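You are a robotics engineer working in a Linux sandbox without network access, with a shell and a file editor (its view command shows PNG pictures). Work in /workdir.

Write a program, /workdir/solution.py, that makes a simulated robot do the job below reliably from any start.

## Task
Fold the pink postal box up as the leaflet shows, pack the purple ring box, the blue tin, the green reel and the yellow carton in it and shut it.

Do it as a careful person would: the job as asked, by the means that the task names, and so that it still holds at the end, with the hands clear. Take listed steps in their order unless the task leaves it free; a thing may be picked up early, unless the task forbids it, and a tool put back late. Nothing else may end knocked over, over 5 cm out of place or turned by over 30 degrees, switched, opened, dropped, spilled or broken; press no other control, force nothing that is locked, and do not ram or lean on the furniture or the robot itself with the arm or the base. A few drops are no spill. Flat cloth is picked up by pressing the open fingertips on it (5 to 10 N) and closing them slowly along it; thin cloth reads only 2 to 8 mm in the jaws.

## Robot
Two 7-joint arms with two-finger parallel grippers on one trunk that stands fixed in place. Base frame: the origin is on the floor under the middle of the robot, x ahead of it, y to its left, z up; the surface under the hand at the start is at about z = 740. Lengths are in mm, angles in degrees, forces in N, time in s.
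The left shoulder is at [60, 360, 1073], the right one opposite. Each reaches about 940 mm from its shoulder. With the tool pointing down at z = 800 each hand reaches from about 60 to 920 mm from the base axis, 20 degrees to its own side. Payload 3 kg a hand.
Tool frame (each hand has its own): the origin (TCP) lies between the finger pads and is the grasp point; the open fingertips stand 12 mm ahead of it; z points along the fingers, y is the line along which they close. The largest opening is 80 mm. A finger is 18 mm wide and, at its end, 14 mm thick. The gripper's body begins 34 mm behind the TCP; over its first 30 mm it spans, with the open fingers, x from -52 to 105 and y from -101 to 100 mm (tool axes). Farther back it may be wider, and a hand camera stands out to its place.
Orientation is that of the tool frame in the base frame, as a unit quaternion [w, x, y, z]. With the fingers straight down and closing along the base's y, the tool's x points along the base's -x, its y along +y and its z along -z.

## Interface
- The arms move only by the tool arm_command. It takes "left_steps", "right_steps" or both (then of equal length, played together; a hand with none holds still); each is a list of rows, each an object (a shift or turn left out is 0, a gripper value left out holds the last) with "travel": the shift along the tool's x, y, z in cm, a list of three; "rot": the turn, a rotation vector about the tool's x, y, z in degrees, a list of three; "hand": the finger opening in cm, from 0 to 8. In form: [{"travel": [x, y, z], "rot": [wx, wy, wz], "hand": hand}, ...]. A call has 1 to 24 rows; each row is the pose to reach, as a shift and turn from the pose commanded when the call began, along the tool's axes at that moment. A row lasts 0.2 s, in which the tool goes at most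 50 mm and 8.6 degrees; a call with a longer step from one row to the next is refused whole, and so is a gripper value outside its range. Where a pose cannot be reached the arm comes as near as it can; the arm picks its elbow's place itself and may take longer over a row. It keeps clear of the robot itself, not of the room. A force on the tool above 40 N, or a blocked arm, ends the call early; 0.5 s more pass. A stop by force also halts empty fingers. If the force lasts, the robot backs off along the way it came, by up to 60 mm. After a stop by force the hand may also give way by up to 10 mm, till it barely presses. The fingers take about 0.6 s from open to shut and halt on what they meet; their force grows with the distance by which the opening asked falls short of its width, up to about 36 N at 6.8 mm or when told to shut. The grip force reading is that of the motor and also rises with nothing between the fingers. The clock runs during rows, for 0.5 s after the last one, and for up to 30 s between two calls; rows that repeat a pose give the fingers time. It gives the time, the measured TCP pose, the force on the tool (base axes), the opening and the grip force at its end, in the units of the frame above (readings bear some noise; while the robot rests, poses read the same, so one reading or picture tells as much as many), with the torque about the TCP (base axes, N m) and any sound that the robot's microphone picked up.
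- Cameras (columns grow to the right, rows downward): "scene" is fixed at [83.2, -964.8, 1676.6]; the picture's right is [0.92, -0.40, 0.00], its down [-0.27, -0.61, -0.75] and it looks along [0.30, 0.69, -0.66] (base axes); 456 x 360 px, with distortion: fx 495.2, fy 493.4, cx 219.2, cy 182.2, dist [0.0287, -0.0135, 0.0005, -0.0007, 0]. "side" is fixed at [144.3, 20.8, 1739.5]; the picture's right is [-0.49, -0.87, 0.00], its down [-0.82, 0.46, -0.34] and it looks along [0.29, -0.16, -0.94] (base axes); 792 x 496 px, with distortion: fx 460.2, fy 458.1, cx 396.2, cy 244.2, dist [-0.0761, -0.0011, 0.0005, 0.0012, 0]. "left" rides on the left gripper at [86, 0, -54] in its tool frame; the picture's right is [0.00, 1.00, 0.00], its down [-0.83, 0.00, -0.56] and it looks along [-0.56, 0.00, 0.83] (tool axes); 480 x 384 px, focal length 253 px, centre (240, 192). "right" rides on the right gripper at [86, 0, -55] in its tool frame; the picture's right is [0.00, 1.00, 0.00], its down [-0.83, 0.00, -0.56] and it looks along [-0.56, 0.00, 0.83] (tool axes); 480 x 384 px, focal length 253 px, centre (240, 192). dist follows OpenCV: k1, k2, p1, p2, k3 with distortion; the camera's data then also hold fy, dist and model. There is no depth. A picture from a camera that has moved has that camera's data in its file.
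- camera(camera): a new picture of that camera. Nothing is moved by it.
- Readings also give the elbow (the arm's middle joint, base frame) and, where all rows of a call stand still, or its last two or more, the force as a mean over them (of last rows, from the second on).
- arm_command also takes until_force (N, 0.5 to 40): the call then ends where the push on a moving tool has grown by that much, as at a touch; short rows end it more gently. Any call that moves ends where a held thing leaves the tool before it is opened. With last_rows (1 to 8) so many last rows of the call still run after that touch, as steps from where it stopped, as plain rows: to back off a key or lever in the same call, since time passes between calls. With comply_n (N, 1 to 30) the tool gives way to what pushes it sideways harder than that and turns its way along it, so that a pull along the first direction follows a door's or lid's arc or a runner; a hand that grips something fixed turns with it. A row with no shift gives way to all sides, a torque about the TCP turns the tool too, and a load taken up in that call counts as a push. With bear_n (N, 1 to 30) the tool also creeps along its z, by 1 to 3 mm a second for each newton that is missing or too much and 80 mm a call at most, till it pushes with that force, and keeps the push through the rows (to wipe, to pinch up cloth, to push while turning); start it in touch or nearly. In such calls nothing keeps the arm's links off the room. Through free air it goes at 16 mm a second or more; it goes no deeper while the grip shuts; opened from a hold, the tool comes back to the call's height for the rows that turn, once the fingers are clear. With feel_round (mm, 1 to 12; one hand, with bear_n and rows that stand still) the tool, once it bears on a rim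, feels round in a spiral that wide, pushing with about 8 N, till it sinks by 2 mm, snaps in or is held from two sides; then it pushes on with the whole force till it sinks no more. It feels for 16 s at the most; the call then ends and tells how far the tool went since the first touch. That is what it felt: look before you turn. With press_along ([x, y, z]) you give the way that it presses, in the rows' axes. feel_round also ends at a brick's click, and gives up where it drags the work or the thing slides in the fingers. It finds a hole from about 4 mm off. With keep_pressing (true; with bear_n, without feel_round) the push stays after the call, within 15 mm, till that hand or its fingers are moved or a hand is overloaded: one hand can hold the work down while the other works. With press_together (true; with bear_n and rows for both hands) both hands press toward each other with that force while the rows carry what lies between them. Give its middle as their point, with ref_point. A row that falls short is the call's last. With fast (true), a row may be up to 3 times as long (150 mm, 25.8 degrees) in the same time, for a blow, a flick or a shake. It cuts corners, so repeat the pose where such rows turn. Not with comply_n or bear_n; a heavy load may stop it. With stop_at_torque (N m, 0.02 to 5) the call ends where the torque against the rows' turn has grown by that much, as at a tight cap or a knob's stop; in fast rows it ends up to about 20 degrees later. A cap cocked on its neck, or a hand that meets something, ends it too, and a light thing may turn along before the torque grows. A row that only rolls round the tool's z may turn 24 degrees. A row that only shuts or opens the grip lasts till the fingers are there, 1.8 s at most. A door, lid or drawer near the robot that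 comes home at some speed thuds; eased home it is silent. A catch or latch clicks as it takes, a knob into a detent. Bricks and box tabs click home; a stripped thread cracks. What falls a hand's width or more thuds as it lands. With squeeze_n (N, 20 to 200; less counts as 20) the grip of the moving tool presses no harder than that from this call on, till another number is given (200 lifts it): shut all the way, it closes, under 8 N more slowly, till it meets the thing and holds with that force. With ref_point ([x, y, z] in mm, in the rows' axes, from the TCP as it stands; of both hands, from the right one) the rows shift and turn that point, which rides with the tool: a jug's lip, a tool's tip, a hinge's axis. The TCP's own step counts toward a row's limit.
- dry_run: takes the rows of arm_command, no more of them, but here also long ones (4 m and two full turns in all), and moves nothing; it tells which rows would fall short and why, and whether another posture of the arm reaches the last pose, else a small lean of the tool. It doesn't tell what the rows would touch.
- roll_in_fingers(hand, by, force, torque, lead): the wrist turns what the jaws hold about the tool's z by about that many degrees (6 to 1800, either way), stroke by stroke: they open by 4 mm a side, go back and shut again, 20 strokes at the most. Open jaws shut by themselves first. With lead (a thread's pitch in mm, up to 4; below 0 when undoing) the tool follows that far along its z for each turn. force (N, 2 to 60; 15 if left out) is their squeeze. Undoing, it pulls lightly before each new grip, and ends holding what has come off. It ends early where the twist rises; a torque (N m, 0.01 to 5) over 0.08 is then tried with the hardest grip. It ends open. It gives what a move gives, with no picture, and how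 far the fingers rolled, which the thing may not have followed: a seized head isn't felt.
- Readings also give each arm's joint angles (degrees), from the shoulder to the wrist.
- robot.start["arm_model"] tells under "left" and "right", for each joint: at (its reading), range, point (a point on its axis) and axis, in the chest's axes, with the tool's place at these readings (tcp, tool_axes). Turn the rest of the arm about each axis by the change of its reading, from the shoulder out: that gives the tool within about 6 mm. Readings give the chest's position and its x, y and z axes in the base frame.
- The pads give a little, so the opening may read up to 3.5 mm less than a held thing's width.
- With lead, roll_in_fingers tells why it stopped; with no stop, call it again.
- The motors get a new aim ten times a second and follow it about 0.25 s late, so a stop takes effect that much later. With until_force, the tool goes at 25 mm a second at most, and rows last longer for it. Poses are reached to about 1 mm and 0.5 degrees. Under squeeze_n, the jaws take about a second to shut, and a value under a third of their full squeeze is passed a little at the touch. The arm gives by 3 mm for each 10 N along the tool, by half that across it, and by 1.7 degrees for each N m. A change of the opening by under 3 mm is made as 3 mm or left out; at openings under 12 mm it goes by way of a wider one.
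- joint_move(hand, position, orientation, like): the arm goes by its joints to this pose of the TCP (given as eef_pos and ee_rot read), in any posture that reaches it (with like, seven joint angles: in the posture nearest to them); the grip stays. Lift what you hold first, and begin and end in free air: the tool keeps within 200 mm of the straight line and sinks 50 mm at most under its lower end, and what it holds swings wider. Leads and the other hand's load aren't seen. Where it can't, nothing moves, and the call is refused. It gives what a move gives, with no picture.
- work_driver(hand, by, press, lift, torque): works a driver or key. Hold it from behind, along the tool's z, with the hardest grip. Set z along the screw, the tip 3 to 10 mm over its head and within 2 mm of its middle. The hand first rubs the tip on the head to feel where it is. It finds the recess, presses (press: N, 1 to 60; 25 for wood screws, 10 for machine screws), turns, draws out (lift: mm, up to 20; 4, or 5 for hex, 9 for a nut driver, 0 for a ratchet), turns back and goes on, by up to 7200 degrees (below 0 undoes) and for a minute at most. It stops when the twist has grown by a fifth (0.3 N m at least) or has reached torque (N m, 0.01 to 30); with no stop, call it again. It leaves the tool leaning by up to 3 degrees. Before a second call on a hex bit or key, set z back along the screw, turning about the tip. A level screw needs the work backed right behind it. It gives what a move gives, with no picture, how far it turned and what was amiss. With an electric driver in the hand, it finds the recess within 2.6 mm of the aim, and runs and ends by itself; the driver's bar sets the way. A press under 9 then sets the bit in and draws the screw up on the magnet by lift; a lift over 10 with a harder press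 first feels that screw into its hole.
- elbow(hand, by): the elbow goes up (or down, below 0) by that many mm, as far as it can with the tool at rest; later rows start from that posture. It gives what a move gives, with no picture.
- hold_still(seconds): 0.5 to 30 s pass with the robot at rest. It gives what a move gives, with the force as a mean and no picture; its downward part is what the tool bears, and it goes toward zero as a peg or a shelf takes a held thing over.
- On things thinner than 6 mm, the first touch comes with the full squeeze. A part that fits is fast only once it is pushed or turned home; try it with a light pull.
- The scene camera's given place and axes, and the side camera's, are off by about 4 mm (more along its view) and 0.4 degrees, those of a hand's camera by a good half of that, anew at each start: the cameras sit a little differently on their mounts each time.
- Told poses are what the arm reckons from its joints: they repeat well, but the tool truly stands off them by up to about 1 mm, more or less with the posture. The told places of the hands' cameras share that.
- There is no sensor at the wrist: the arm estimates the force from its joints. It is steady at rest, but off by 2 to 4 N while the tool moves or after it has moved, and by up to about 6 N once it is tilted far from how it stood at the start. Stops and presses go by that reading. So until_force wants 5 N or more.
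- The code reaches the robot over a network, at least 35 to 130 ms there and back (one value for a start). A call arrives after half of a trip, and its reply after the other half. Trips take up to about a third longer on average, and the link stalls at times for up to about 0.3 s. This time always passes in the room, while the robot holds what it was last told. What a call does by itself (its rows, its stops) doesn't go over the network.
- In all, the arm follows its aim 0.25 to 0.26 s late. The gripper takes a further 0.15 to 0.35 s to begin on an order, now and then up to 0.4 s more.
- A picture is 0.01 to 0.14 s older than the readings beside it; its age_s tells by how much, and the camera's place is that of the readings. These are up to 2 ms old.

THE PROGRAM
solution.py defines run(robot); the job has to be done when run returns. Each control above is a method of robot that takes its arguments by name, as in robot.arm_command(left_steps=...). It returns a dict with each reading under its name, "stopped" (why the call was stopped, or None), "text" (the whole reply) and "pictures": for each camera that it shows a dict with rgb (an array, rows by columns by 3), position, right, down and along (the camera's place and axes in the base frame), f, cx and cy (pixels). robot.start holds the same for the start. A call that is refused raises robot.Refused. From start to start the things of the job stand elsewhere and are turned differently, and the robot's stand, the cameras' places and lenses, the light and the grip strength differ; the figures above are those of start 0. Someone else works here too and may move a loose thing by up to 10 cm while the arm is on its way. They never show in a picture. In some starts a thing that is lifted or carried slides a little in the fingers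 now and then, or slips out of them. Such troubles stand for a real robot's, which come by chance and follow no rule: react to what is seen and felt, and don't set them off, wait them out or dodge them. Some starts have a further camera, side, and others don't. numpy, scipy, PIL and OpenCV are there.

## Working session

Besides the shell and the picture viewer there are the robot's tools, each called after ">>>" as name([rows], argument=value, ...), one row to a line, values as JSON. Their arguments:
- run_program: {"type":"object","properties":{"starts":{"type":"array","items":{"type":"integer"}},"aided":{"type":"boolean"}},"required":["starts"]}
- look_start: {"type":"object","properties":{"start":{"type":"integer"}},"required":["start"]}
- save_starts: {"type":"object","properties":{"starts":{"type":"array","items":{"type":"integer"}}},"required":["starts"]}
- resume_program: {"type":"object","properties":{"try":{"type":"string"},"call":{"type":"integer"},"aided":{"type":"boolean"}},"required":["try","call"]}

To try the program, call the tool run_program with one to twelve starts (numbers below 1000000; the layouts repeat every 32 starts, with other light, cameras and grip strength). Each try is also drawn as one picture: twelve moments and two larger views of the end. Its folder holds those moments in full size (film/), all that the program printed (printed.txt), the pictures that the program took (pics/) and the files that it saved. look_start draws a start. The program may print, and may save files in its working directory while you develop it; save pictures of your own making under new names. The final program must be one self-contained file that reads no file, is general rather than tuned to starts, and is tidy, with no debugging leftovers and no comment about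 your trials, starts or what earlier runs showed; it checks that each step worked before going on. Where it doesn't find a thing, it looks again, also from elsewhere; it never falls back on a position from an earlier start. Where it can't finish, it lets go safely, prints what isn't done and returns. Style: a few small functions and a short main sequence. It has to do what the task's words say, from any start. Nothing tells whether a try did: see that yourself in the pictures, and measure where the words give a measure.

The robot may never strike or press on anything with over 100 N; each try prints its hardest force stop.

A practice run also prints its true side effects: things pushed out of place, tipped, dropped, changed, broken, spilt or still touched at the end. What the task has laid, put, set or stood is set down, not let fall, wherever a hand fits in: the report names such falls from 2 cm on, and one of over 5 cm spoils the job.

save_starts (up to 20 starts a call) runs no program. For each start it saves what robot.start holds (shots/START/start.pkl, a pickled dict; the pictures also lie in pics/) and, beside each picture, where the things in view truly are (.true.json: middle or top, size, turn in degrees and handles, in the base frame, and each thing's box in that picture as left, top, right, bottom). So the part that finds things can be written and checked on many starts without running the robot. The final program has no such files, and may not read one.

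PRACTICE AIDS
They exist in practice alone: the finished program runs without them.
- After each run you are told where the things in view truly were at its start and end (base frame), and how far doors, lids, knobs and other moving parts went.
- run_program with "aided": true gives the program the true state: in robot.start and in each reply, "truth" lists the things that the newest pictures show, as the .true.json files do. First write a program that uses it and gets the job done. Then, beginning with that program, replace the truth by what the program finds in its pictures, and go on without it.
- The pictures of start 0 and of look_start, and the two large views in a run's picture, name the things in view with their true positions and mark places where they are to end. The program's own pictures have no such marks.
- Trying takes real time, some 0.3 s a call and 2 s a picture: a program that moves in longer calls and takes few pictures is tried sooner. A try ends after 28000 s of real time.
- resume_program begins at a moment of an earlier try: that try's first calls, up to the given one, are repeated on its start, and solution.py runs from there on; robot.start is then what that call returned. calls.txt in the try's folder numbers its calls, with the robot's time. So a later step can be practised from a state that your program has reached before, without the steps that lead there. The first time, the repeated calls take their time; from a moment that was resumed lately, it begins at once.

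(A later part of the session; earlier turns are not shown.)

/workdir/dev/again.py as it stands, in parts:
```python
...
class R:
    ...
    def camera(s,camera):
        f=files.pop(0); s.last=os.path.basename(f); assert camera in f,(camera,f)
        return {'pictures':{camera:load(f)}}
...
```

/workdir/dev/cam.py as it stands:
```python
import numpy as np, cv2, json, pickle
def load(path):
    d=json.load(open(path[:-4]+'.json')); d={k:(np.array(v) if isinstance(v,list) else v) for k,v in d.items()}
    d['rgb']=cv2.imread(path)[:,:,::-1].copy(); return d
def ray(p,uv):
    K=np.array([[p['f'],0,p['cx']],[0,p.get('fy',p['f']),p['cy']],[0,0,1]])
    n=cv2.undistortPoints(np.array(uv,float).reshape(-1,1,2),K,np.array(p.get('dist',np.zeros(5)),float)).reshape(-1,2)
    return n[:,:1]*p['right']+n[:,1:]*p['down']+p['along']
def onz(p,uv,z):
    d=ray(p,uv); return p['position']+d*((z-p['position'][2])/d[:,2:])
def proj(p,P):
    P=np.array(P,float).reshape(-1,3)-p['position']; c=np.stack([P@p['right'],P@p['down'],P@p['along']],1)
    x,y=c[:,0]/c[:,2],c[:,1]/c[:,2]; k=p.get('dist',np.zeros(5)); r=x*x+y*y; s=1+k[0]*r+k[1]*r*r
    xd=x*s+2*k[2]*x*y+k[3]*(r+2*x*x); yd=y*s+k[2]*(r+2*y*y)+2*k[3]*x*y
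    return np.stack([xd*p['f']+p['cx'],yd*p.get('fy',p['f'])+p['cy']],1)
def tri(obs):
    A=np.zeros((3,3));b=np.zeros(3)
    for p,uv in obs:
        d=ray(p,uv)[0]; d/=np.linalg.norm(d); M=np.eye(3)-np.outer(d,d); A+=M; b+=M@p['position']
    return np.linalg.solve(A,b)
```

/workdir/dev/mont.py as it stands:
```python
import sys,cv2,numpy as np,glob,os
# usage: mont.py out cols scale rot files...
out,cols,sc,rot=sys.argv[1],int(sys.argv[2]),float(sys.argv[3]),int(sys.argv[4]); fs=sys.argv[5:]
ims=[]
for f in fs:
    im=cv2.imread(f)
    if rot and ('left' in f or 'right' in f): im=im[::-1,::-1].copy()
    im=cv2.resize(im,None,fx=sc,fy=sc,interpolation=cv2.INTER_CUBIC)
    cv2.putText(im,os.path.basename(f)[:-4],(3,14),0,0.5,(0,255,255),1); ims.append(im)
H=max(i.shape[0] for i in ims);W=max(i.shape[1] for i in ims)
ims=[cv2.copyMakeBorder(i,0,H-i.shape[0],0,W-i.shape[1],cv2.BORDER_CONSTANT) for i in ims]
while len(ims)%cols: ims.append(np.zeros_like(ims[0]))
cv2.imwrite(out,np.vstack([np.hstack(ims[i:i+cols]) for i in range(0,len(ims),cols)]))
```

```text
truly, parts that move: pink postal box right back ear turns from 90 (shut) to 0 (open) degrees: 0 at the start, 0 to 151.8 on the way, 89.3 at the end; pink postal box right lid wing turns from 90 (shut) to 0 (open) degrees: 0 at the start, 0 to 167.5 on the way, 93.5 at the end; pink postal box right side turns from 90 (shut) to 0 (open) degrees: 0 at the start, 0 to 133.9 on the way, 89.2 at the end; pink postal box left back ear turns from 90 (shut) to 0 (open) degrees: 0 at the start, 0 to 151.6 on the way, 89.3 at the end; pink postal box right front ear turns from 90 (shut) to 0 (open) degrees: -0 at the start, -0 to 151.9 on the way, 89.5 at the end; pink postal box left side turns from 90 (shut) to 0 (open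) degrees: 0 at the start, 0 to 131.8 on the way, 89.9 at the end; pink postal box left lid wing turns from 90 (shut) to 0 (open) degrees: 0 at the start, 0 to 164.8 on the way, 92.8 at the end; pink postal box back wall turns from 90 (shut) to 0 (open) degrees: -0 at the start, -0.1 to 90.6 on the way, 87.1 at the end
The box is folded, packed and shut.

start 1051: the program ran to its end; ended at 977 s after 387 calls; force stops 0; side effects: none; picture: runs/142_start1051/film.png
truly, at the start (base frame, mm): pink postal box middle [584.0, 134.0, 741.0], turned -101.0 degrees; purple ring box middle [779.0, 333.0, 755.0], turned -43.0 degrees; pink postal box inside top [586.0, 134.0, 743.0], turned -101.0 degrees; blue tin middle [560.0, 361.0, 751.0], turned 158.0 degrees; green reel middle [574.0, -98.0, 750.0], turned 113.0 degrees; yellow carton middle [801.0, -105.0, 751.0], turned 117.0 degrees; pink postal box right front ear middle [473.0, 35.0, 741.0], turned to -0.0 degrees (shut 90.0, open 0.0); pink postal box right side middle [562.0, 18.0, 741.0], turned to 0.0 degrees (shut 90.0, open 0.0); pink postal box left front ear middle [518.0, 267.0, 741.0], turned to -0.0 degrees (shut 90.0, open 0.0); pink postal box right back ear middle [648.0, 2.0, 741.0], turned to 0.0 degrees (shut 90.0, open 0.0); pink postal box inner wall middle [449.0, 160.0, 741.0], turned to 0.0 degrees (shut 90.0, open 0.0); pink postal box wall top middle [473.0, 156.0, 741.0], turned to -0.0 degrees (shut 90.0, open 0.0); pink postal box left side middle [606.0, 250.0, 741.0], turned to 0.0 degrees (shut 90.0, open 0.0); pink postal box front wall middle [497.0, 151.0, 741.0], turned to -0.0 degrees (shut 90.0, open 0.0); pink postal box right lid wing middle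 [734.0, -5.0, 741.0], turned to 0.0 degrees (shut 90.0, open 0.0); pink postal box back wall middle [671.0, 117.0, 741.0], turned to -0.0 degrees (shut 90.0, open 0.0)
truly, at the end (base frame, mm): pink postal box middle [520.0, -39.0, 741.0], turned 1.0 degrees; purple ring box middle [483.0, -5.0, 758.0], turned 92.0 degrees; pink postal box inside top [520.0, -37.0, 743.0], turned 1.0 degrees; blue tin middle [484.0, -57.0, 754.0], turned -96.0 degrees; yellow carton middle [556.0, -56.0, 754.0], turned -179.0 degrees; pink postal box wall top middle [521.0, -102.0, 785.0], turned to 89.6 degrees (shut 90.0, open 0.0); pink postal box front wall middle [521.0, -105.0, 763.0], turned to 89.3 degrees (shut 90.0, open 0.0); pink postal box back wall middle [518.0, 29.0, 763.0], turned to 87.1 degrees (shut 90.0, open 0.0); pink postal box inner wall middle [521.0, -98.0, 763.0], turned to 89.5 degrees (shut 90.0, open 0.0); pink postal box lid flap middle [521.0, -94.0, 764.0], turned to 85.4 degrees (shut 90.0, open 0.0); pink postal box left front ear middle [451.0, -103.0, 763.0], turned to 89.5 degrees (shut 90.0, open 0.0); pink postal box left back ear middle [446.0, 23.0, 763.0], turned to 89.3 degrees (shut 90.0, open 0.0); pink postal box lid middle [520.0, -32.0, 783.0], turned to 94.1 degrees (shut 90.0, open 0.0); pink postal box left lid wing middle [428.0, -36.0, 767.0], turned to 90.7 degrees (shut 90.0, open 0.0); pink postal box left side middle [423.0, -41.0, 763.0], turned to 89.7 degrees (shut 90.0, open 0.0); pink postal box right lid wing middle [611.0, -32.0, 767.0], turned to 92.2 degrees (shut 90.0, open 0.0)
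truly, parts that move: pink postal box right front ear turns from 90 (shut) to 0 (open) degrees: -0 at the start, -0 to 152.1 on the way, 89.5 at the end; pink postal box right side turns from 90 (shut) to 0 (open) degrees: 0 at the start, 0 to 132.3 on the way, 89.3 at the end; pink postal box left front ear turns from 90 (shut) to 0 (open) degrees: -0 at the start, -0 to 154.1 on the way, 89.5 at the end; pink postal box right back ear turns from 90 (shut) to 0 (open) degrees: 0 at the start, 0 to 153.6 on the way, 89.3 at the end; pink postal box inner wall turns from 90 (shut) to 0 (open) degrees: 0 at the start, 0 to 109.5 on the way, 89.5 at the end; pink postal box wall top turns from 90 (shut) to 0 (open) degrees: -0 at the start, -0 to 89.8 on the way, 89.6 at the end; pink postal box left side turns from 90 (shut) to 0 (open) degrees: 0 at the start, 0 to 132.9 on the way, 89.7 at the end; pink postal box front wall turns from 90 (shut) to 0 (open) degrees: -0 at the start, -0 to 91.7 on the way, 89.3 at the end
Drawing back: stopped in row 10 (right hand): the held thing left the tool; the commanded pose is now the measured one
Drawing back: stopped in row 4 (left hand): the held thing left the tool; the commanded pose is now the measured one
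The box is folded, packed and shut.

start 1052: the program ran to its end; ended at 945 s after 363 calls; force stops 0; side effects: none; picture: runs/142_start1052/film.png
truly, at the start (base frame, mm): pink postal box middle [513.0, 78.0, 741.0], turned -89.0 degrees; purple ring box middle [757.0, 338.0, 755.0], turned -99.0 degrees; pink postal box inside top [514.0, 78.0, 743.0], turned -89.0 degrees; blue tin middle [435.0, 341.0, 751.0], turned -50.0 degrees; green reel middle [679.0, -207.0, 750.0], turned -158.0 degrees; yellow carton middle [491.0, -124.0, 751.0], turned -118.0 degrees; pink postal box left side middle [512.0, 196.0, 741.0], turned to 0.0 degrees (shut 90.0, open 0.0); pink postal box left back ear middle [599.0, 197.0, 741.0], turned to 0.0 degrees (shut 90.0, open 0.0); pink postal box left front ear middle [421.0, 195.0, 741.0], turned to -0.0 degrees (shut 90.0, open 0.0); pink postal box right back ear middle [601.0, -39.0, 741.0], turned to 0.0 degrees (shut 90.0, open 0.0); pink postal box right lid wing middle [688.0, -28.0, 741.0], turned to 0.0 degrees (shut 90.0, open 0.0); pink postal box right side middle [514.0, -40.0, 741.0], turned to 0.0 degrees (shut 90.0, open 0.0); pink postal box left lid wing middle [686.0, 188.0, 741.0], turned to 0.0 degrees (shut 90.0, open 0.0); pink postal box back wall middle [601.0, 79.0, 741.0], turned to -0.0 degrees (shut 90.0, open 0.0); pink postal box front wall middle [424.0, 77.0, 741.0], turned to -0.0 degrees (shut 90.0, open 0.0); pink postal box wall top middle [400.0, 77.0, 741.0], turned to -0.0 degrees (shut 90.0, open 0.0)
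truly, at the end (base frame, mm): pink postal box middle [498.0, -41.0, 741.0], turned 1.0 degrees; purple ring box middle [462.0, -9.0, 758.0], turned 1.0 degrees; blue tin middle [463.0, -59.0, 754.0], turned 51.0 degrees; yellow carton middle [536.0, -57.0, 754.0], turned 0.0 degrees; pink postal box wall top middle [499.0, -105.0, 785.0], turned to 89.6 degrees (shut 90.0, open 0.0); pink postal box front wall middle [499.0, -108.0, 763.0], turned to 89.3 degrees (shut 90.0, open 0.0); pink postal box back wall middle [498.0, 27.0, 763.0], turned to 87.1 degrees (shut 90.0, open 0.0); pink postal box inner wall middle [499.0, -101.0, 763.0], turned to 89.5 degrees (shut 90.0, open 0.0); pink postal box lid flap middle [499.0, -96.0, 764.0], turned to 85.3 degrees (shut 90.0, open 0.0); pink postal box lid middle [498.0, -34.0, 783.0], turned to 94.2 degrees (shut 90.0, open 0.0); pink postal box left front ear middle [430.0, -105.0, 763.0], turned to 89.5 degrees (shut 90.0, open 0.0); pink postal box right front ear middle [569.0, -104.0, 763.0], turned to 89.5 degrees (shut 90.0, open 0.0); pink postal box left back ear middle [425.0, 22.0, 763.0], turned to 89.3 degrees (shut 90.0, open 0.0); pink postal box right lid wing middle [589.0, -35.0, 767.0], turned to 93.4 degrees (shut 90.0, open 0.0); pink postal box left lid wing middle [407.0, -37.0, 767.0], turned to 92.2 degrees (shut 90.0, open 0.0); pink postal box left side middle [402.0, -42.0, 763.0], turned to 89.7 degrees (shut 90.0, open 0.0)
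truly, parts that move: pink postal box left side turns from 90 (shut) to 0 (open) degrees: 0 at the start, 0 to 132.2 on the way, 89.7 at the end; pink postal box left back ear turns from 90 (shut) to 0 (open) degrees: 0 at the start, 0 to 152.6 on the way, 89.3 at the end; pink postal box left front ear turns from 90 (shut) to 0 (open) degrees: -0 at the start, -0 to 155.3 on the way, 89.5 at the end; pink postal box right back ear turns from 90 (shut) to 0 (open) degrees: 0 at the start, 0 to 152.5 on the way, 89.3 at the end; pink postal box right lid wing turns from 90 (shut) to 0 (open) degrees: 0 at the start, 0 to 167.5 on the way, 93.4 at the end; pink postal box right side turns from 90 (shut) to 0 (open) degrees: 0 at the start, 0 to 131.8 on the way, 89.4 at the end; pink postal box left lid wing turns from 90 (shut) to 0 (open) degrees: 0 at the start, 0 to 165.1 on the way, 92.2 at the end; pink postal box back wall turns from 90 (shut) to 0 (open) degrees: -0 at the start, -0.2 to 90.6 on the way, 87.1 at the end
Drawing back: stopped in row 19 (right hand): the held thing left the tool; the commanded pose is now the measured one
The box is folded, packed and shut.

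start 1053: the program ran to its end; ended at 1060 s after 420 calls; force stops 0; side effects: none; picture: runs/142_start1053/film.png
truly, at the start (base frame, mm): pink postal box middle [593.0, -1.0, 741.0], turned -103.0 degrees; purple ring box middle [597.0, 196.0, 755.0], turned 174.0 degrees; pink postal box inside top [595.0, -2.0, 743.0], turned -103.0 degrees; blue tin middle [742.0, 238.0, 751.0], turned 77.0 degrees; green reel middle [536.0, -200.0, 750.0], turned 108.0 degrees; yellow carton middle [724.0, -290.0, 751.0], turned -62.0 degrees; pink postal box left front ear middle [532.0, 134.0, 741.0], turned to -0.0 degrees (shut 90.0, open 0.0); pink postal box left side middle [620.0, 114.0, 741.0], turned to 0.0 degrees (shut 90.0, open 0.0); pink postal box right back ear middle [652.0, -136.0, 741.0], turned to 0.0 degrees (shut 90.0, open 0.0); pink postal box wall top middle [483.0, 24.0, 741.0], turned to -0.0 degrees (shut 90.0, open 0.0); pink postal box front wall middle [507.0, 18.0, 741.0], turned to -0.0 degrees (shut 90.0, open 0.0); pink postal box inner wall middle [459.0, 29.0, 741.0], turned to 0.0 degrees (shut 90.0, open 0.0); pink postal box right lid wing middle [739.0, -145.0, 741.0], turned to 0.0 degrees (shut 90.0, open 0.0); pink postal box right side middle [567.0, -117.0, 741.0], turned to 0.0 degrees (shut 90.0, open 0.0); pink postal box left back ear middle [705.0, 94.0, 741.0], turned to 0.0 degrees (shut 90.0, open 0.0); pink postal box right front ear middle [479.0, -96.0, 741.0], turned to -0.0 degrees (shut 90.0, open 0.0)
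truly, at the end (base frame, mm): pink postal box middle [513.0, -40.0, 741.0], turned 1.0 degrees; purple ring box middle [477.0, -7.0, 758.0], turned -89.0 degrees; pink postal box inside top [513.0, -38.0, 743.0], turned 1.0 degrees; blue tin middle [478.0, -57.0, 754.0], turned -159.0 degrees; green reel middle [549.0, -11.0, 753.0], turned -167.0 degrees; yellow carton middle [550.0, -56.0, 754.0], turned 1.0 degrees; pink postal box wall top middle [513.0, -103.0, 785.0], turned to 89.6 degrees (shut 90.0, open 0.0); pink postal box back wall middle [512.0, 28.0, 763.0], turned to 87.2 degrees (shut 90.0, open 0.0); pink postal box front wall middle [513.0, -107.0, 763.0], turned to 89.3 degrees (shut 90.0, open 0.0); pink postal box inner wall middle [513.0, -99.0, 763.0], turned to 89.5 degrees (shut 90.0, open 0.0); pink postal box lid flap middle [513.0, -95.0, 764.0], turned to 85.3 degrees (shut 90.0, open 0.0); pink postal box left front ear middle [444.0, -104.0, 763.0], turned to 89.5 degrees (shut 90.0, open 0.0); pink postal box left back ear middle [440.0, 23.0, 763.0], turned to 89.3 degrees (shut 90.0, open 0.0); pink postal box lid middle [512.0, -33.0, 783.0], turned to 94.2 degrees (shut 90.0, open 0.0); pink postal box right front ear middle [583.0, -102.0, 763.0], turned to 89.5 degrees (shut 90.0, open 0.0); pink postal box right back ear middle [584.0, 25.0, 763.0], turned to 89.3 degrees (shut 90.0, open 0.0)
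truly, parts that move: pink postal box left front ear turns from 90 (shut) to 0 (open) degrees: -0 at the start, -0 to 153.4 on the way, 89.5 at the end; pink postal box left side turns from 90 (shut) to 0 (open) degrees: 0 at the start, 0 to 132.6 on the way, 89.7 at the end; pink postal box right back ear turns from 90 (shut) to 0 (open) degrees: 0 at the start, 0 to 151.8 on the way, 89.3 at the end; pink postal box wall top turns from 90 (shut) to 0 (open) degrees: -0 at the start, -0 to 90 on the way, 89.6 at the end; pink postal box front wall turns from 90 (shut) to 0 (open) degrees: -0 at the start, -0 to 91.6 on the way, 89.3 at the end; pink postal box inner wall turns from 90 (shut) to 0 (open) degrees: 0 at the start, 0 to 109.5 on the way, 89.5 at the end; pink postal box right lid wing turns from 90 (shut) to 0 (open) degrees: 0 at the start, 0 to 166.4 on the way, 93 at the end; pink postal box right side turns from 90 (shut) to 0 (open) degrees: 0 at the start, 0 to 131.5 on the way, 89.4 at the end
Drawing back: a finger landed on something
Drawing back: stopped in row 14 (right hand): the held thing left the tool; the commanded pose is now the measured one
The box is folded, packed and shut.

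start 1054: the program ran to its end; ended at 970 s after 364 calls; force stops 0; side effects: none; picture: runs/142_start1054/film.png
truly, at the start (base frame, mm): pink postal box middle [605.0, 4.0, 741.0], turned -66.0 degrees; purple ring box middle [470.0, 244.0, 755.0], turned -16.0 degrees; pink postal box inside top [606.0, 5.0, 743.0], turned -66.0 degrees; blue tin middle [698.0, 271.0, 751.0], turned -146.0 degrees; green reel middle [566.0, -213.0, 750.0], turned 3.0 degrees; yellow carton middle [553.0, -348.0, 751.0], turned 128.0 degrees; pink postal box left back ear middle [636.0, 147.0, 741.0], turned to 0.0 degrees (shut 90.0, open 0.0); pink postal box left lid wing middle [719.0, 174.0, 741.0], turned to 0.0 degrees (shut 90.0, open 0.0); pink postal box left side middle [556.0, 112.0, 741.0], turned to 0.0 degrees (shut 90.0, open 0.0); pink postal box right front ear middle [571.0, -141.0, 741.0], turned to -0.0 degrees (shut 90.0, open 0.0); pink postal box back wall middle [685.0, 40.0, 741.0], turned to -0.0 degrees (shut 90.0, open 0.0); pink postal box lid middle [761.0, 74.0, 741.0], turned to -0.0 degrees (shut 90.0, open 0.0); pink postal box right side middle [653.0, -104.0, 741.0], turned to 0.0 degrees (shut 90.0, open 0.0); pink postal box left front ear middle [474.0, 74.0, 741.0], turned to -0.0 degrees (shut 90.0, open 0.0); pink postal box inner wall middle [479.0, -53.0, 741.0], turned to 0.0 degrees (shut 90.0, open 0.0); pink postal box wall top middle [502.0, -43.0, 741.0], turned to -0.0 degrees (shut 90.0, open 0.0)
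truly, at the end (base frame, mm): pink postal box middle [515.0, -40.0, 741.0], turned 0.0 degrees; purple ring box middle [480.0, -9.0, 758.0], turned 90.0 degrees; pink postal box inside top [515.0, -39.0, 743.0], turned 0.0 degrees; pink postal box wall top middle [515.0, -104.0, 785.0], turned to 88.8 degrees (shut 90.0, open 0.0); pink postal box back wall middle [516.0, 27.0, 763.0], turned to 87.1 degrees (shut 90.0, open 0.0); pink postal box front wall middle [515.0, -107.0, 763.0], turned to 89.3 degrees (shut 90.0, open 0.0); pink postal box inner wall middle [515.0, -100.0, 764.0], turned to 90.2 degrees (shut 90.0, open 0.0); pink postal box lid flap middle [515.0, -96.0, 765.0], turned to 85.5 degrees (shut 90.0, open 0.0); pink postal box left back ear middle [444.0, 24.0, 763.0], turned to 89.3 degrees (shut 90.0, open 0.0); pink postal box left front ear middle [445.0, -103.0, 763.0], turned to 89.5 degrees (shut 90.0, open 0.0); pink postal box lid middle [515.0, -33.0, 783.0], turned to 94.0 degrees (shut 90.0, open 0.0); pink postal box right front ear middle [585.0, -104.0, 763.0], turned to 89.5 degrees (shut 90.0, open 0.0); pink postal box right back ear middle [588.0, 23.0, 763.0], turned to 89.3 degrees (shut 90.0, open 0.0); pink postal box left lid wing middle [424.0, -35.0, 767.0], turned to 93.7 degrees (shut 90.0, open 0.0); pink postal box left side middle [419.0, -40.0, 763.0], turned to 89.8 degrees (shut 90.0, open 0.0); pink postal box right lid wing middle [607.0, -36.0, 767.0], turned to 92.2 degrees (shut 90.0, open 0.0)
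truly, parts that move: pink postal box left back ear turns from 90 (shut) to 0 (open) degrees: 0 at the start, 0 to 153.6 on the way, 89.3 at the end; pink postal box left lid wing turns from 90 (shut) to 0 (open) degrees: 0 at the start, 0 to 167.4 on the way, 93.7 at the end; pink postal box left side turns from 90 (shut) to 0 (open) degrees: 0 at the start, 0 to 132.7 on the way, 89.8 at the end; pink postal box right front ear turns from 90 (shut) to 0 (open) degrees: -0 at the start, -0 to 152.8 on the way, 89.5 at the end; pink postal box back wall turns from 90 (shut) to 0 (open) degrees: -0 at the start, -0.2 to 90.6 on the way, 87.1 at the end; pink postal box lid turns from 90 (shut) to 0 (open) degrees: -0 at the start, -0.1 to 94 on the way, 94 at the end; pink postal box right side turns from 90 (shut) to 0 (open) degrees: 0 at the start, 0 to 132 on the way, 89.3 at the end; pink postal box left front ear turns from 90 (shut) to 0 (open) degrees: -0 at the start, -0 to 152 on the way, 89.5 at the end
The box is folded, packed and shut.

start 1055: the program ran to its end; ended at 1039 s after 416 calls; force stops 1, the hardest at 40 N; side effects: none; picture: runs/142_start1055/film.png
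truly, at the start (base frame, mm): pink postal box middle [610.0, 4.0, 741.0], turned -66.0 degrees; purple ring box middle [631.0, 290.0, 755.0], turned -140.0 degrees; pink postal box inside top [611.0, 5.0, 743.0], turned -66.0 degrees; blue tin middle [516.0, 243.0, 751.0], turned 153.0 degrees; green reel middle [659.0, -208.0, 750.0], turned 102.0 degrees; yellow carton middle [646.0, -296.0, 751.0], turned -158.0 degrees; pink postal box left side middle [561.0, 112.0, 741.0], turned to 0.0 degrees (shut 90.0, open 0.0); pink postal box left back ear middle [641.0, 148.0, 741.0], turned to 0.0 degrees (shut 90.0, open 0.0); pink postal box left front ear middle [479.0, 75.0, 741.0], turned to -0.0 degrees (shut 90.0, open 0.0); pink postal box left lid wing middle [724.0, 174.0, 741.0], turned to 0.0 degrees (shut 90.0, open 0.0); pink postal box right front ear middle [575.0, -140.0, 741.0], turned to -0.0 degrees (shut 90.0, open 0.0); pink postal box inner wall middle [484.0, -52.0, 741.0], turned to 0.0 degrees (shut 90.0, open 0.0); pink postal box wall top middle [506.0, -42.0, 741.0], turned to -0.0 degrees (shut 90.0, open 0.0); pink postal box back wall middle [690.0, 41.0, 741.0], turned to -0.0 degrees (shut 90.0, open 0.0); pink postal box front wall middle [529.0, -32.0, 741.0], turned to -0.0 degrees (shut 90.0, open 0.0); pink postal box right side middle [658.0, -103.0, 741.0], turned to 0.0 degrees (shut 90.0, open 0.0)
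truly, at the end (base frame, mm): pink postal box middle [519.0, -41.0, 741.0], turned 1.0 degrees; purple ring box middle [483.0, -9.0, 758.0], turned 2.0 degrees; pink postal box inside top [519.0, -39.0, 743.0], turned 1.0 degrees; blue tin middle [484.0, -60.0, 754.0], turned -89.0 degrees; green reel middle [556.0, -12.0, 753.0], turned 142.0 degrees; yellow carton middle [555.0, -59.0, 754.0], turned 1.0 degrees; pink postal box wall top middle [520.0, -105.0, 785.0], turned to 89.3 degrees (shut 90.0, open 0.0); pink postal box front wall middle [520.0, -108.0, 763.0], turned to 89.3 degrees (shut 90.0, open 0.0); pink postal box lid flap middle [520.0, -96.0, 766.0], turned to 85.9 degrees (shut 90.0, open 0.0); pink postal box back wall middle [518.0, 27.0, 763.0], turned to 87.1 degrees (shut 90.0, open 0.0); pink postal box inner wall middle [520.0, -101.0, 763.0], turned to 89.7 degrees (shut 90.0, open 0.0); pink postal box left front ear middle [450.0, -105.0, 763.0], turned to 89.5 degrees (shut 90.0, open 0.0); pink postal box left back ear middle [446.0, 22.0, 763.0], turned to 89.3 degrees (shut 90.0, open 0.0); pink postal box lid middle [519.0, -34.0, 784.0], turned to 93.6 degrees (shut 90.0, open 0.0); pink postal box right front ear middle [589.0, -104.0, 763.0], turned to 89.5 degrees (shut 90.0, open 0.0); pink postal box right back ear middle [591.0, 23.0, 763.0], turned to 89.3 degrees (shut 90.0, open 0.0)
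truly, parts that move: pink postal box left side turns from 90 (shut) to 0 (open) degrees: 0 at the start, 0 to 133.8 on the way, 89.6 at the end; pink postal box left back ear turns from 90 (shut) to 0 (open) degrees: 0 at the start, 0 to 150.9 on the way, 89.3 at the end; pink postal box left front ear turns from 90 (shut) to 0 (open) degrees: -0 at the start, -0 to 151.3 on the way, 89.5 at the end; pink postal box left lid wing turns from 90 (shut) to 0 (open) degrees: 0 at the start, 0 to 163.1 on the way, 91.6 at the end; pink postal box right front ear turns from 90 (shut) to 0 (open) degrees: -0 at the start, -0 to 151.4 on the way, 89.5 at the end; pink postal box inner wall turns from 90 (shut) to 0 (open) degrees: 0 at the start, 0 to 108.9 on the way, 89.7 at the end; pink postal box wall top turns from 90 (shut) to 0 (open) degrees: -0 at the start, -0 to 89.6 on the way, 89.3 at the end; pink postal box back wall turns from 90 (shut) to 0 (open) degrees: -0 at the start, -0.1 to 90.6 on the way, 87.1 at the end
Drawing back: stopped in row 1 (right hand): the force on the tool passed its limit at 40 N (the readings are from after the stop); the commanded pose is now the measured one
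Drawing back: the thing is not in the fingers
The box is folded, packed and shut.

start 1056: the program ran to its end; ended at 1065 s after 423 calls; force stops 3, the hardest at 40 N; side effects: none; picture: runs/142_start1056/film.png
truly, at the start (base frame, mm): pink postal box middle [536.0, 4.0, 741.0], turned 148.0 degrees; purple ring box middle [364.0, 81.0, 755.0], turned -113.0 degrees; pink postal box inside top [536.0, 2.0, 743.0], turned 148.0 degrees; blue tin middle [540.0, 237.0, 751.0], turned 20.0 degrees; green reel middle [667.0, -336.0, 750.0], turned 29.0 degrees; yellow carton middle [492.0, -375.0, 751.0], turned 89.0 degrees; pink postal box right front ear middle [483.0, 143.0, 741.0], turned to -0.0 degrees (shut 90.0, open 0.0); pink postal box inner wall middle [608.0, 121.0, 741.0], turned to 0.0 degrees (shut 90.0, open 0.0); pink postal box wall top middle [596.0, 100.0, 741.0], turned to -0.0 degrees (shut 90.0, open 0.0); pink postal box front wall middle [583.0, 79.0, 741.0], turned to -0.0 degrees (shut 90.0, open 0.0); pink postal box right side middle [436.0, 66.0, 741.0], turned to 0.0 degrees (shut 90.0, open 0.0); pink postal box lid flap middle [406.0, -209.0, 741.0], turned to 0.0 degrees (shut 90.0, open 0.0); pink postal box left lid wing middle [537.0, -201.0, 741.0], turned to 0.0 degrees (shut 90.0, open 0.0); pink postal box lid middle [447.0, -142.0, 741.0], turned to -0.0 degrees (shut 90.0, open 0.0); pink postal box left front ear middle [684.0, 19.0, 741.0], turned to -0.0 degrees (shut 90.0, open 0.0); pink postal box right back ear middle [390.0, -9.0, 741.0], turned to 0.0 degrees (shut 90.0, open 0.0)
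truly, at the end (base frame, mm): pink postal box middle [500.0, -40.0, 741.0], turned 1.0 degrees; purple ring box middle [464.0, -8.0, 758.0], turned 1.0 degrees; pink postal box inside top [500.0, -39.0, 743.0], turned 1.0 degrees; green reel middle [536.0, -13.0, 753.0], turned 106.0 degrees; pink postal box wall top middle [500.0, -104.0, 784.0], turned to 92.1 degrees (shut 90.0, open 0.0); pink postal box front wall middle [500.0, -107.0, 763.0], turned to 89.3 degrees (shut 90.0, open 0.0); pink postal box back wall middle [499.0, 27.0, 763.0], turned to 87.2 degrees (shut 90.0, open 0.0); pink postal box inner wall middle [500.0, -100.0, 763.0], turned to 87.0 degrees (shut 90.0, open 0.0); pink postal box lid flap middle [500.0, -96.0, 763.0], turned to 84.9 degrees (shut 90.0, open 0.0); pink postal box lid middle [500.0, -33.0, 782.0], turned to 94.7 degrees (shut 90.0, open 0.0); pink postal box left front ear middle [431.0, -104.0, 763.0], turned to 89.5 degrees (shut 90.0, open 0.0); pink postal box right front ear middle [570.0, -103.0, 763.0], turned to 89.5 degrees (shut 90.0, open 0.0); pink postal box right back ear middle [571.0, 24.0, 763.0], turned to 89.3 degrees (shut 90.0, open 0.0); pink postal box left back ear middle [427.0, 22.0, 763.0], turned to 89.4 degrees (shut 90.0, open 0.0); pink postal box right lid wing middle [591.0, -35.0, 766.0], turned to 92.9 degrees (shut 90.0, open 0.0); pink postal box left lid wing middle [408.0, -36.0, 766.0], turned to 93.0 degrees (shut 90.0, open 0.0)
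truly, parts that move: pink postal box right front ear turns from 90 (shut) to 0 (open) degrees: -0 at the start, -0.1 to 152.3 on the way, 89.5 at the end; pink postal box inner wall turns from 90 (shut) to 0 (open) degrees: 0 at the start, 0 to 109.6 on the way, 87 at the end; pink postal box wall top turns from 90 (shut) to 0 (open) degrees: -0 at the start, -0 to 92.5 on the way, 92.1 at the end; pink postal box front wall turns from 90 (shut) to 0 (open) degrees: -0 at the start, -0 to 91.3 on the way, 89.3 at the end; pink postal box right side turns from 90 (shut) to 0 (open) degrees: 0 at the start, 0 to 133.7 on the way, 89.5 at the end; pink postal box lid flap turns from 90 (shut) to 0 (open) degrees: 0 at the start, 0 to 121.3 on the way, 84.9 at the end; pink postal box left lid wing turns from 90 (shut) to 0 (open) degrees: 0 at the start, 0 to 166.4 on the way, 93 at the end; pink postal box lid turns from 90 (shut) to 0 (open) degrees: -0 at the start, -0.1 to 94.7 on the way, 94.7 at the end
Drawing back: the thing is not in the fingers
Drawing back: stopped in row 18 (right hand): the force on the tool passed its limit at 40 N (the readings are from after the stop); the commanded pose is now the measured one
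Drawing back: stopped in row 9 (right hand): the force on the tool passed its limit at 40 N (the readings are from after the stop); the commanded pose is now the measured one
Drawing back: stopped in row 10 (right hand): the force on the tool passed its limit at 40 N (the readings are from after the stop); the commanded pose is now the measured one
The box is folded, packed and shut.

start 1057: the program ran to its end; ended at 1025 s after 408 calls; force stops 0; side effects: none; picture: runs/142_start1057/film.png
truly, at the start (base frame, mm): pink postal box middle [623.0, -41.0, 741.0], turned 20.0 degrees; purple ring box middle [762.0, 187.0, 755.0], turned 52.0 degrees; pink postal box inside top [622.0, -39.0, 743.0], turned 20.0 degrees; blue tin middle [607.0, 340.0, 751.0], turned 147.0 degrees; green reel middle [792.0, -214.0, 750.0], turned 28.0 degrees; yellow carton middle [679.0, -282.0, 751.0], turned -73.0 degrees; pink postal box right lid wing middle [664.0, 160.0, 741.0], turned to 0.0 degrees (shut 90.0, open 0.0); pink postal box lid flap middle [536.0, 194.0, 741.0], turned to 0.0 degrees (shut 90.0, open 0.0); pink postal box lid middle [564.0, 120.0, 741.0], turned to -0.0 degrees (shut 90.0, open 0.0); pink postal box left front ear middle [544.0, -166.0, 741.0], turned to -0.0 degrees (shut 90.0, open 0.0); pink postal box right back ear middle [703.0, 82.0, 741.0], turned to 0.0 degrees (shut 90.0, open 0.0); pink postal box back wall middle [592.0, 42.0, 741.0], turned to -0.0 degrees (shut 90.0, open 0.0); pink postal box left side middle [512.0, -82.0, 741.0], turned to 0.0 degrees (shut 90.0, open 0.0); pink postal box left lid wing middle [461.0, 85.0, 741.0], turned to 0.0 degrees (shut 90.0, open 0.0); pink postal box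 inner wall middle [671.0, -170.0, 741.0], turned to 0.0 degrees (shut 90.0, open 0.0); pink postal box wall top middle [662.0, -147.0, 741.0], turned to -0.0 degrees (shut 90.0, open 0.0)
truly, at the end (base frame, mm): pink postal box middle [518.0, -40.0, 741.0], turned 0.0 degrees; pink postal box inside top [518.0, -38.0, 743.0], turned 0.0 degrees; green reel middle [557.0, -12.0, 753.0], turned 81.0 degrees; yellow carton middle [556.0, -55.0, 754.0], turned -1.0 degrees; pink postal box wall top middle [518.0, -104.0, 785.0], turned to 89.7 degrees (shut 90.0, open 0.0); pink postal box front wall middle [518.0, -107.0, 763.0], turned to 89.3 degrees (shut 90.0, open 0.0); pink postal box back wall middle [518.0, 28.0, 763.0], turned to 87.2 degrees (shut 90.0, open 0.0); pink postal box inner wall middle [518.0, -100.0, 763.0], turned to 89.4 degrees (shut 90.0, open 0.0); pink postal box lid flap middle [518.0, -95.0, 764.0], turned to 85.3 degrees (shut 90.0, open 0.0); pink postal box left front ear middle [449.0, -103.0, 763.0], turned to 89.5 degrees (shut 90.0, open 0.0); pink postal box left back ear middle [446.0, 24.0, 763.0], turned to 89.3 degrees (shut 90.0, open 0.0); pink postal box lid middle [518.0, -33.0, 783.0], turned to 94.2 degrees (shut 90.0, open 0.0); pink postal box right front ear middle [588.0, -103.0, 763.0], turned to 89.5 degrees (shut 90.0, open 0.0); pink postal box left lid wing middle [427.0, -35.0, 767.0], turned to 93.9 degrees (shut 90.0, open 0.0); pink postal box left side middle [422.0, -40.0, 763.0], turned to 89.6 degrees (shut 90.0, open 0.0); pink postal box right lid wing middle [609.0, -35.0, 767.0], turned to 93.2 degrees (shut 90.0, open 0.0)
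truly, parts that move: pink postal box right lid wing turns from 90 (shut) to 0 (open) degrees: 0 at the start, 0 to 167.3 on the way, 93.2 at the end; pink postal box lid flap turns from 90 (shut) to 0 (open) degrees: 0 at the start, 0 to 122 on the way, 85.3 at the end; pink postal box lid turns from 90 (shut) to 0 (open) degrees: -0 at the start, -0.2 to 94.2 on the way, 94.2 at the end; pink postal box left front ear turns from 90 (shut) to 0 (open) degrees: -0 at the start, -0 to 152.8 on the way, 89.5 at the end; pink postal box right back ear turns from 90 (shut) to 0 (open) degrees: 0 at the start, 0 to 153.8 on the way, 89.3 at the end; pink postal box back wall turns from 90 (shut) to 0 (open) degrees: -0 at the start, -0.1 to 90.6 on the way, 87.2 at the end; pink postal box left side turns from 90 (shut) to 0 (open) degrees: 0 at the start, 0 to 133.9 on the way, 89.6 at the end; pink postal box left lid wing turns from 90 (shut) to 0 (open) degrees: 0 at the start, 0 to 168.3 on the way, 93.9 at the end
Drawing back: the thing is not in the fingers
The box is folded, packed and shut.

start 1058: the program ran to its end; ended at 993 s after 403 calls; force stops 0; side effects: none; picture: runs/142_start1058/film.png
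truly, at the start (base frame, mm): pink postal box middle [584.0, -102.0, 741.0], turned -86.0 degrees; purple ring box middle [642.0, 178.0, 755.0], turned -105.0 degrees; pink postal box inside top [585.0, -102.0, 743.0], turned -86.0 degrees; blue tin middle [477.0, 87.0, 751.0], turned -102.0 degrees; green reel middle [698.0, -291.0, 750.0], turned 3.0 degrees; yellow carton middle [735.0, -433.0, 751.0], turned 118.0 degrees; pink postal box left side middle [575.0, 16.0, 741.0], turned to 0.0 degrees (shut 90.0, open 0.0); pink postal box left back ear middle [663.0, 22.0, 741.0], turned to 0.0 degrees (shut 90.0, open 0.0); pink postal box right front ear middle [502.0, -226.0, 741.0], turned to -0.0 degrees (shut 90.0, open 0.0); pink postal box right side middle [592.0, -220.0, 741.0], turned to 0.0 degrees (shut 90.0, open 0.0); pink postal box left front ear middle [485.0, 9.0, 741.0], turned to -0.0 degrees (shut 90.0, open 0.0); pink postal box left lid wing middle [749.0, 18.0, 741.0], turned to 0.0 degrees (shut 90.0, open 0.0); pink postal box right back ear middle [680.0, -213.0, 741.0], turned to 0.0 degrees (shut 90.0, open 0.0); pink postal box back wall middle [672.0, -96.0, 741.0], turned to -0.0 degrees (shut 90.0, open 0.0); pink postal box front wall middle [496.0, -108.0, 741.0], turned to -0.0 degrees (shut 90.0, open 0.0); pink postal box wall top middle [471.0, -110.0, 741.0], turned to -0.0 degrees (shut 90.0, open 0.0)
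truly, at the end (base frame, mm): pink postal box middle [516.0, -40.0, 741.0], turned -1.0 degrees; purple ring box middle [480.0, -7.0, 758.0], turned -1.0 degrees; pink postal box inside top [516.0, -39.0, 743.0], turned -1.0 degrees; blue tin middle [478.0, -58.0, 754.0], turned 5.0 degrees; green reel middle [554.0, -12.0, 753.0], turned 75.0 degrees; yellow carton middle [549.0, -57.0, 754.0], turned 179.0 degrees; pink postal box wall top middle [515.0, -104.0, 785.0], turned to 89.0 degrees (shut 90.0, open 0.0); pink postal box back wall middle [516.0, 27.0, 763.0], turned to 87.2 degrees (shut 90.0, open 0.0); pink postal box front wall middle [515.0, -107.0, 763.0], turned to 89.3 degrees (shut 90.0, open 0.0); pink postal box inner wall middle [515.0, -100.0, 764.0], turned to 90.0 degrees (shut 90.0, open 0.0); pink postal box lid flap middle [515.0, -95.0, 764.0], turned to 85.0 degrees (shut 90.0, open 0.0); pink postal box left back ear middle [444.0, 24.0, 763.0], turned to 89.3 degrees (shut 90.0, open 0.0); pink postal box left front ear middle [445.0, -103.0, 763.0], turned to 89.5 degrees (shut 90.0, open 0.0); pink postal box lid middle [516.0, -33.0, 783.0], turned to 94.5 degrees (shut 90.0, open 0.0); pink postal box right front ear middle [584.0, -104.0, 763.0], turned to 89.5 degrees (shut 90.0, open 0.0); pink postal box right back ear middle [589.0, 22.0, 763.0], turned to 89.3 degrees (shut 90.0, open 0.0)
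truly, parts that move: pink postal box left side turns from 90 (shut) to 0 (open) degrees: 0 at the start, 0 to 131.5 on the way, 89.8 at the end; pink postal box left back ear turns from 90 (shut) to 0 (open) degrees: 0 at the start, 0 to 152.7 on the way, 89.3 at the end; pink postal box right front ear turns from 90 (shut) to 0 (open) degrees: -0 at the start, -0 to 152.7 on the way, 89.5 at the end; pink postal box right side turns from 90 (shut) to 0 (open) degrees: 0 at the start, 0 to 132.7 on the way, 89.4 at the end; pink postal box left front ear turns from 90 (shut) to 0 (open) degrees: -0 at the start, -0 to 152.5 on the way, 89.5 at the end; pink postal box left lid wing turns from 90 (shut) to 0 (open) degrees: 0 at the start, 0 to 164.5 on the way, 92.6 at the end; pink postal box right back ear turns from 90 (shut) to 0 (open) degrees: 0 at the start, 0 to 151.5 on the way, 89.3 at the end; pink postal box back wall turns from 90 (shut) to 0 (open) degrees: -0 at the start, -0.2 to 90.6 on the way, 87.2 at the end
Drawing back: stopped in row 16 (right hand): the held thing left the tool; the commanded pose is now the measured one
The box is folded, packed and shut.
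```

```bash
cd /workdir && F=""; for s in 1048 1049 1051 1052 1054 1056 1057; do F="$F $(ls runs/142_start$s/pics/*_right.png | tail -2 | head -1)"; done; F="$F $(ls runs/142_start1056/pics/*_right.png | tail -1)"; echo $F; python dev/mont.py /tmp/m.png 4 0.85 0 $F; python dev/again.py runs/142_start1056 2>&1 | sed -n '/lay the blank/,/pack the/p' | cut -c1-175
```

```text
runs/142_start1048/pics/480_right.png runs/142_start1049/pics/430_right.png runs/142_start1051/pics/422_right.png runs/142_start1052/pics/398_right.png runs/142_start1054/pics/397_right.png runs/142_start1056/pics/461_right.png runs/142_start1057/pics/445_right.png runs/142_start1056/pics/478_right.png
lay the blank square
  look 058_right.png {'x': 536.4, 'y': 7.7, 'yaw': 148.5}
  > slide_blank
  look 077_right.png {'x': 521.7, 'y': 11.6, 'yaw': 161.1}
  > slide_blank
  look 090_right.png {'x': 520.9, 'y': 11.4, 'yaw': 163.9}
  > slide_blank
  look 104_right.png {'x': 491.0, 'y': 8.8, 'yaw': 193.0}
  > slide_blank
  look 122_right.png {'x': 458.9, 'y': -30.1, 'yaw': 262.1}
  > slide_blank
  look 132_right.png {'x': 486.1, 'y': -40.1, 'yaw': -90.3}
  look 143_right.png {'x': 486.1, 'y': -40.0, 'yaw': -90.3}
fold the sides
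  > lift_side
  look 155_right.png {'x': 485.4, 'y': -45.2, 'yaw': -90.1, 'left side': 23.0}
  > lift_side
  look 169_right.png {'x': 486.2, 'y': -44.2, 'yaw': -90.2, 'right side': 22.9}
  > crease_side
  look 181_right.png {'x': 486.9, 'y': -44.6, 'yaw': -90.2, 'left side': 77.5}
  > crease_side
  look 193_right.png {'x': 486.9, 'y': -44.1, 'yaw': -90.2, 'right side': 78.2}
fold the ears
  > fold_ears
  look 215_right.png {'x': 486.5, 'y': -42.7, 'yaw': -89.8, 'left side': 73.2, 'right side': 76.5, 'left front ear': 89.1, 'left back ear': 87.9}
  > fold_ears
  look 236_right.png {'x': 487.5, 'y': -42.5, 'yaw': -89.5, 'left side': 76.5, 'right side': 73.3, 'right front ear': 88.4, 'right back ear': 90.4}
  > square_sides
  look 241_right.png {'x': 487.6, 'y': -41.7, 'yaw': -89.3, 'right side': 78.6, 'left side': 78.6}
roll the front wall
  > tip_forward
  > sweep_front
  > pinch_front
  > seat_tabs
  look 267_right.png {'x': 487.6, 'y': -41.2, 'yaw': -88.9, 'front': 90.8, 'top': 85.6, 'inner': 95.0, 'left side': 88.1, 'right side': 89.2}
fold the back wall
  > crease_back
  look 287_right.png {'x': 428.5, 'y': -39.8, 'yaw': -89.4, 'base': 41.2, 'back': -0.0}
fold the flap
  > lift_flap
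  look 300_right.png {'x': 427.4, 'y': -38.2, 'yaw': -90.2, 'flap': 24.3, 'base': 41.1, 'back': 0.0}
  > crease_flap
  look 311_right.png {'x': 427.2, 'y': -38.3, 'yaw': -90.2, 'flap': 65.7, 'base': 41.3, 'back': 0.1}
fold the wings
  > lift_wing
  look 324_right.png {'x': 427.4, 'y': -38.2, 'yaw': -90.2, 'left wing': 20.3, 'base': 41.0, 'back': 0.0}
  > lift_wing
  look 337_right.png {'x': 427.8, 'y': -38.0, 'yaw': -90.2, 'right wing': 23.1, 'base': 40.9, 'back': -0.1}
  > crease_wing
  look 347_right.png {'x': 427.4, 'y': -38.2, 'yaw': -90.2, 'left wing': 94.5, 'base': 41.3, 'back': 0.1}
  > crease_wing
  look 361_right.png {'x': 427.7, 'y': -38.2, 'yaw': -90.2, 'right wing': 96.0, 'base': 41.2, 'back': 0.1}
pack the things
```

View /tmp/m.png

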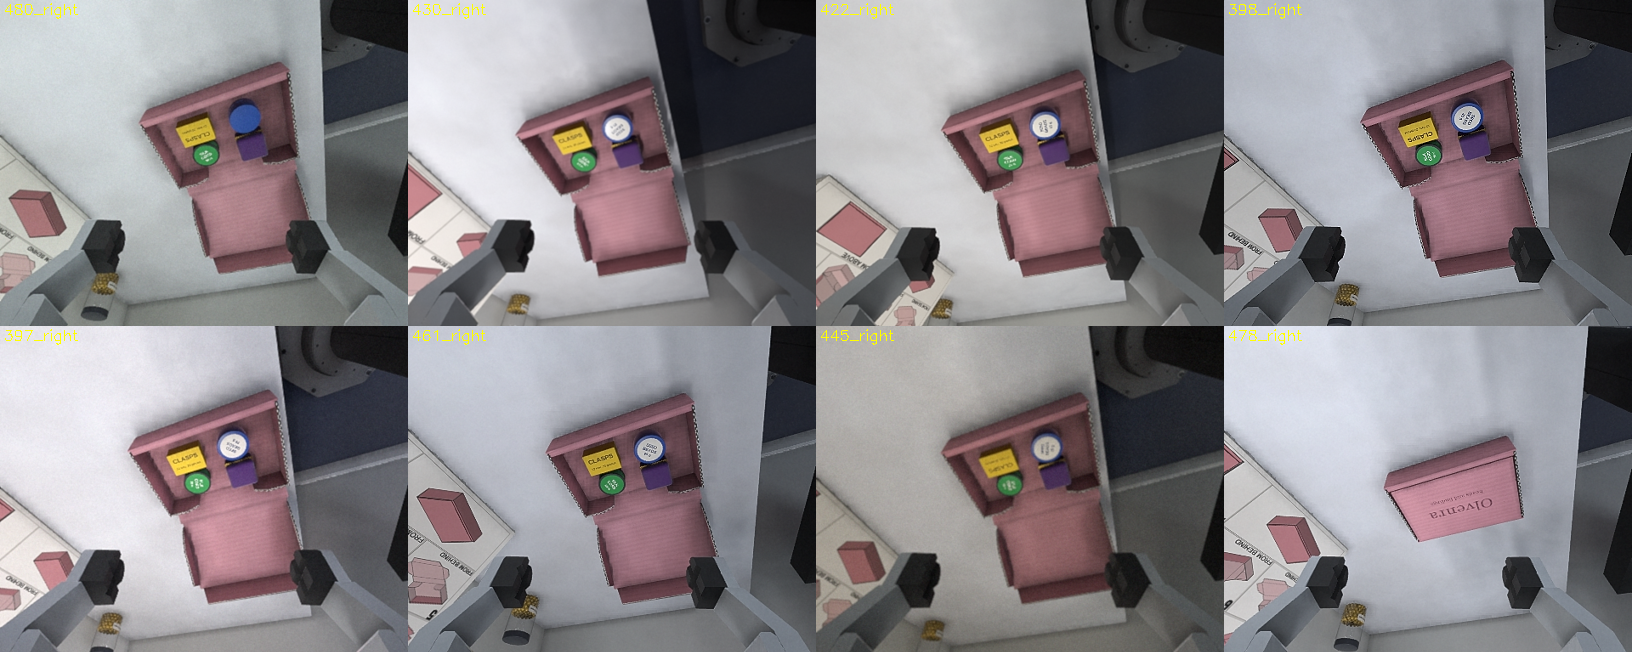

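```bash
cd /workdir && python dev/again.py runs/142_start1048 2>&1 | grep -v "look" | grep -A1 "tin\|^[a-z]" | grep -v "^--" | cut -c1-130 | head -50; sed -n '48,100p' runs/142_start1056/calls.txt | awk '{printf "%s:%s:%s ", $1,$2,substr($4,1,1)}'
```

```text
make room
  spot 003_right.png ring box [661. 150.] 90 [42.0, 42.0, 30.0] 
  spot 003_right.png tin [440. 160.] 42 [45.0, 45.0, 23.0] 
  spot 003_right.png reel [ 582. -325.] 35 [44.0, 44.0, 20.0] 
  spot 028_left.png tin [442. 160.] 92 [45.0, 45.0, 23.0] [-214.  -88.]
  > pick_up
  spot 041_right.png tin [450. 348.] 39 [45.0, 45.0, 23.0] [-402.  -84.]
  spot 045_right.png reel [ 584. -326.] 133 [44.0, 44.0, 20.0] [269.  63.]
lay the blank square
  > slide_blank
fold the sides
  > lift_side
fold the ears
  > fold_ears
roll the front wall
  > tip_forward
fold the back wall
  > crease_back
fold the flap
  > lift_flap
fold the wings
  > lift_wing
pack the things
  > stand_tray
  spot 370_left.png tin [450. 344.] 49 [45.0, 45.0, 23.0] [-384.  -37.]
  > pick_up
  spot 388_right.png tin [449. 346.] 79 [23.0, 45.0, 45.0] [-386.  -38.]
  spot 391_left.png tin [450. 344.] 76 [23.0, 45.0, 45.0] [-384.  -37.]
  spot 393_left.png tin [451. 345.] 79 [23.0, 45.0, 45.0] [-385.  -36.]
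  > pick_up
  spot 413_right.png tin [479. 339.] 68 [45.0, 45.0, 23.0] [-379.   -9.]
  spot 416_left.png tin [479. 337.] -1 [45.0, 45.0, 23.0] [-377.   -8.]
  > pick_up
  spot 431_left.png tin [473.  -3.] 0 [45.0, 45.0, 23.0] [-36. -15.]
  spot 434_right.png reel [ 601. -425.] 0 [44.0, 44.0, 20.0] [385. 112.]
shut the lid
  > turn_tray
48:90.5:j 49:95.8:a 50:97.4:a 51:101.4:a 52:102.4:a 53:103.8:a 54:104.8:a 55:106.2:a 56:107.4:a 57:109.1:j 58:114.2:a 59:114.3:c 60:114.4:c 61:121.7:a 62:123.4:a 63:125.6:a 64:126.6:a 65:128.1:a 66:129.1:a 67:130.5:a 68:136.1:a 69:136.2:c 70:136.3:c 71:143.2:a 72:144.8:a 73:150.2:a 74:152.8:a 75:153.8:a 76:155.3:a 77:156.3:a 78:157.7:a 79:162.7:a 80:162.8:c 81:163.0:c 82:165.8:a 83:167.4:j 84:172.6:a 85:174.2:a 86:179.6:a 87:185.0:a 88:189.0:a 89:190.4:a 90:191.8:a 91:193.7:j 92:194.5:a 93:196.1:j 94:201.8:a 95:201.8:c 96:202.0:c 97:204.6:a 98:206.2:j 99:213.6:a 100:215.2:a 
```

```bash
cd /workdir && cat > solution.py <<'E'
def run(robot):
    print(robot.start['text'][:1300])
    for c in ('scene','right','left'): robot.camera(camera=c)
E
```

```text
(no output)
```

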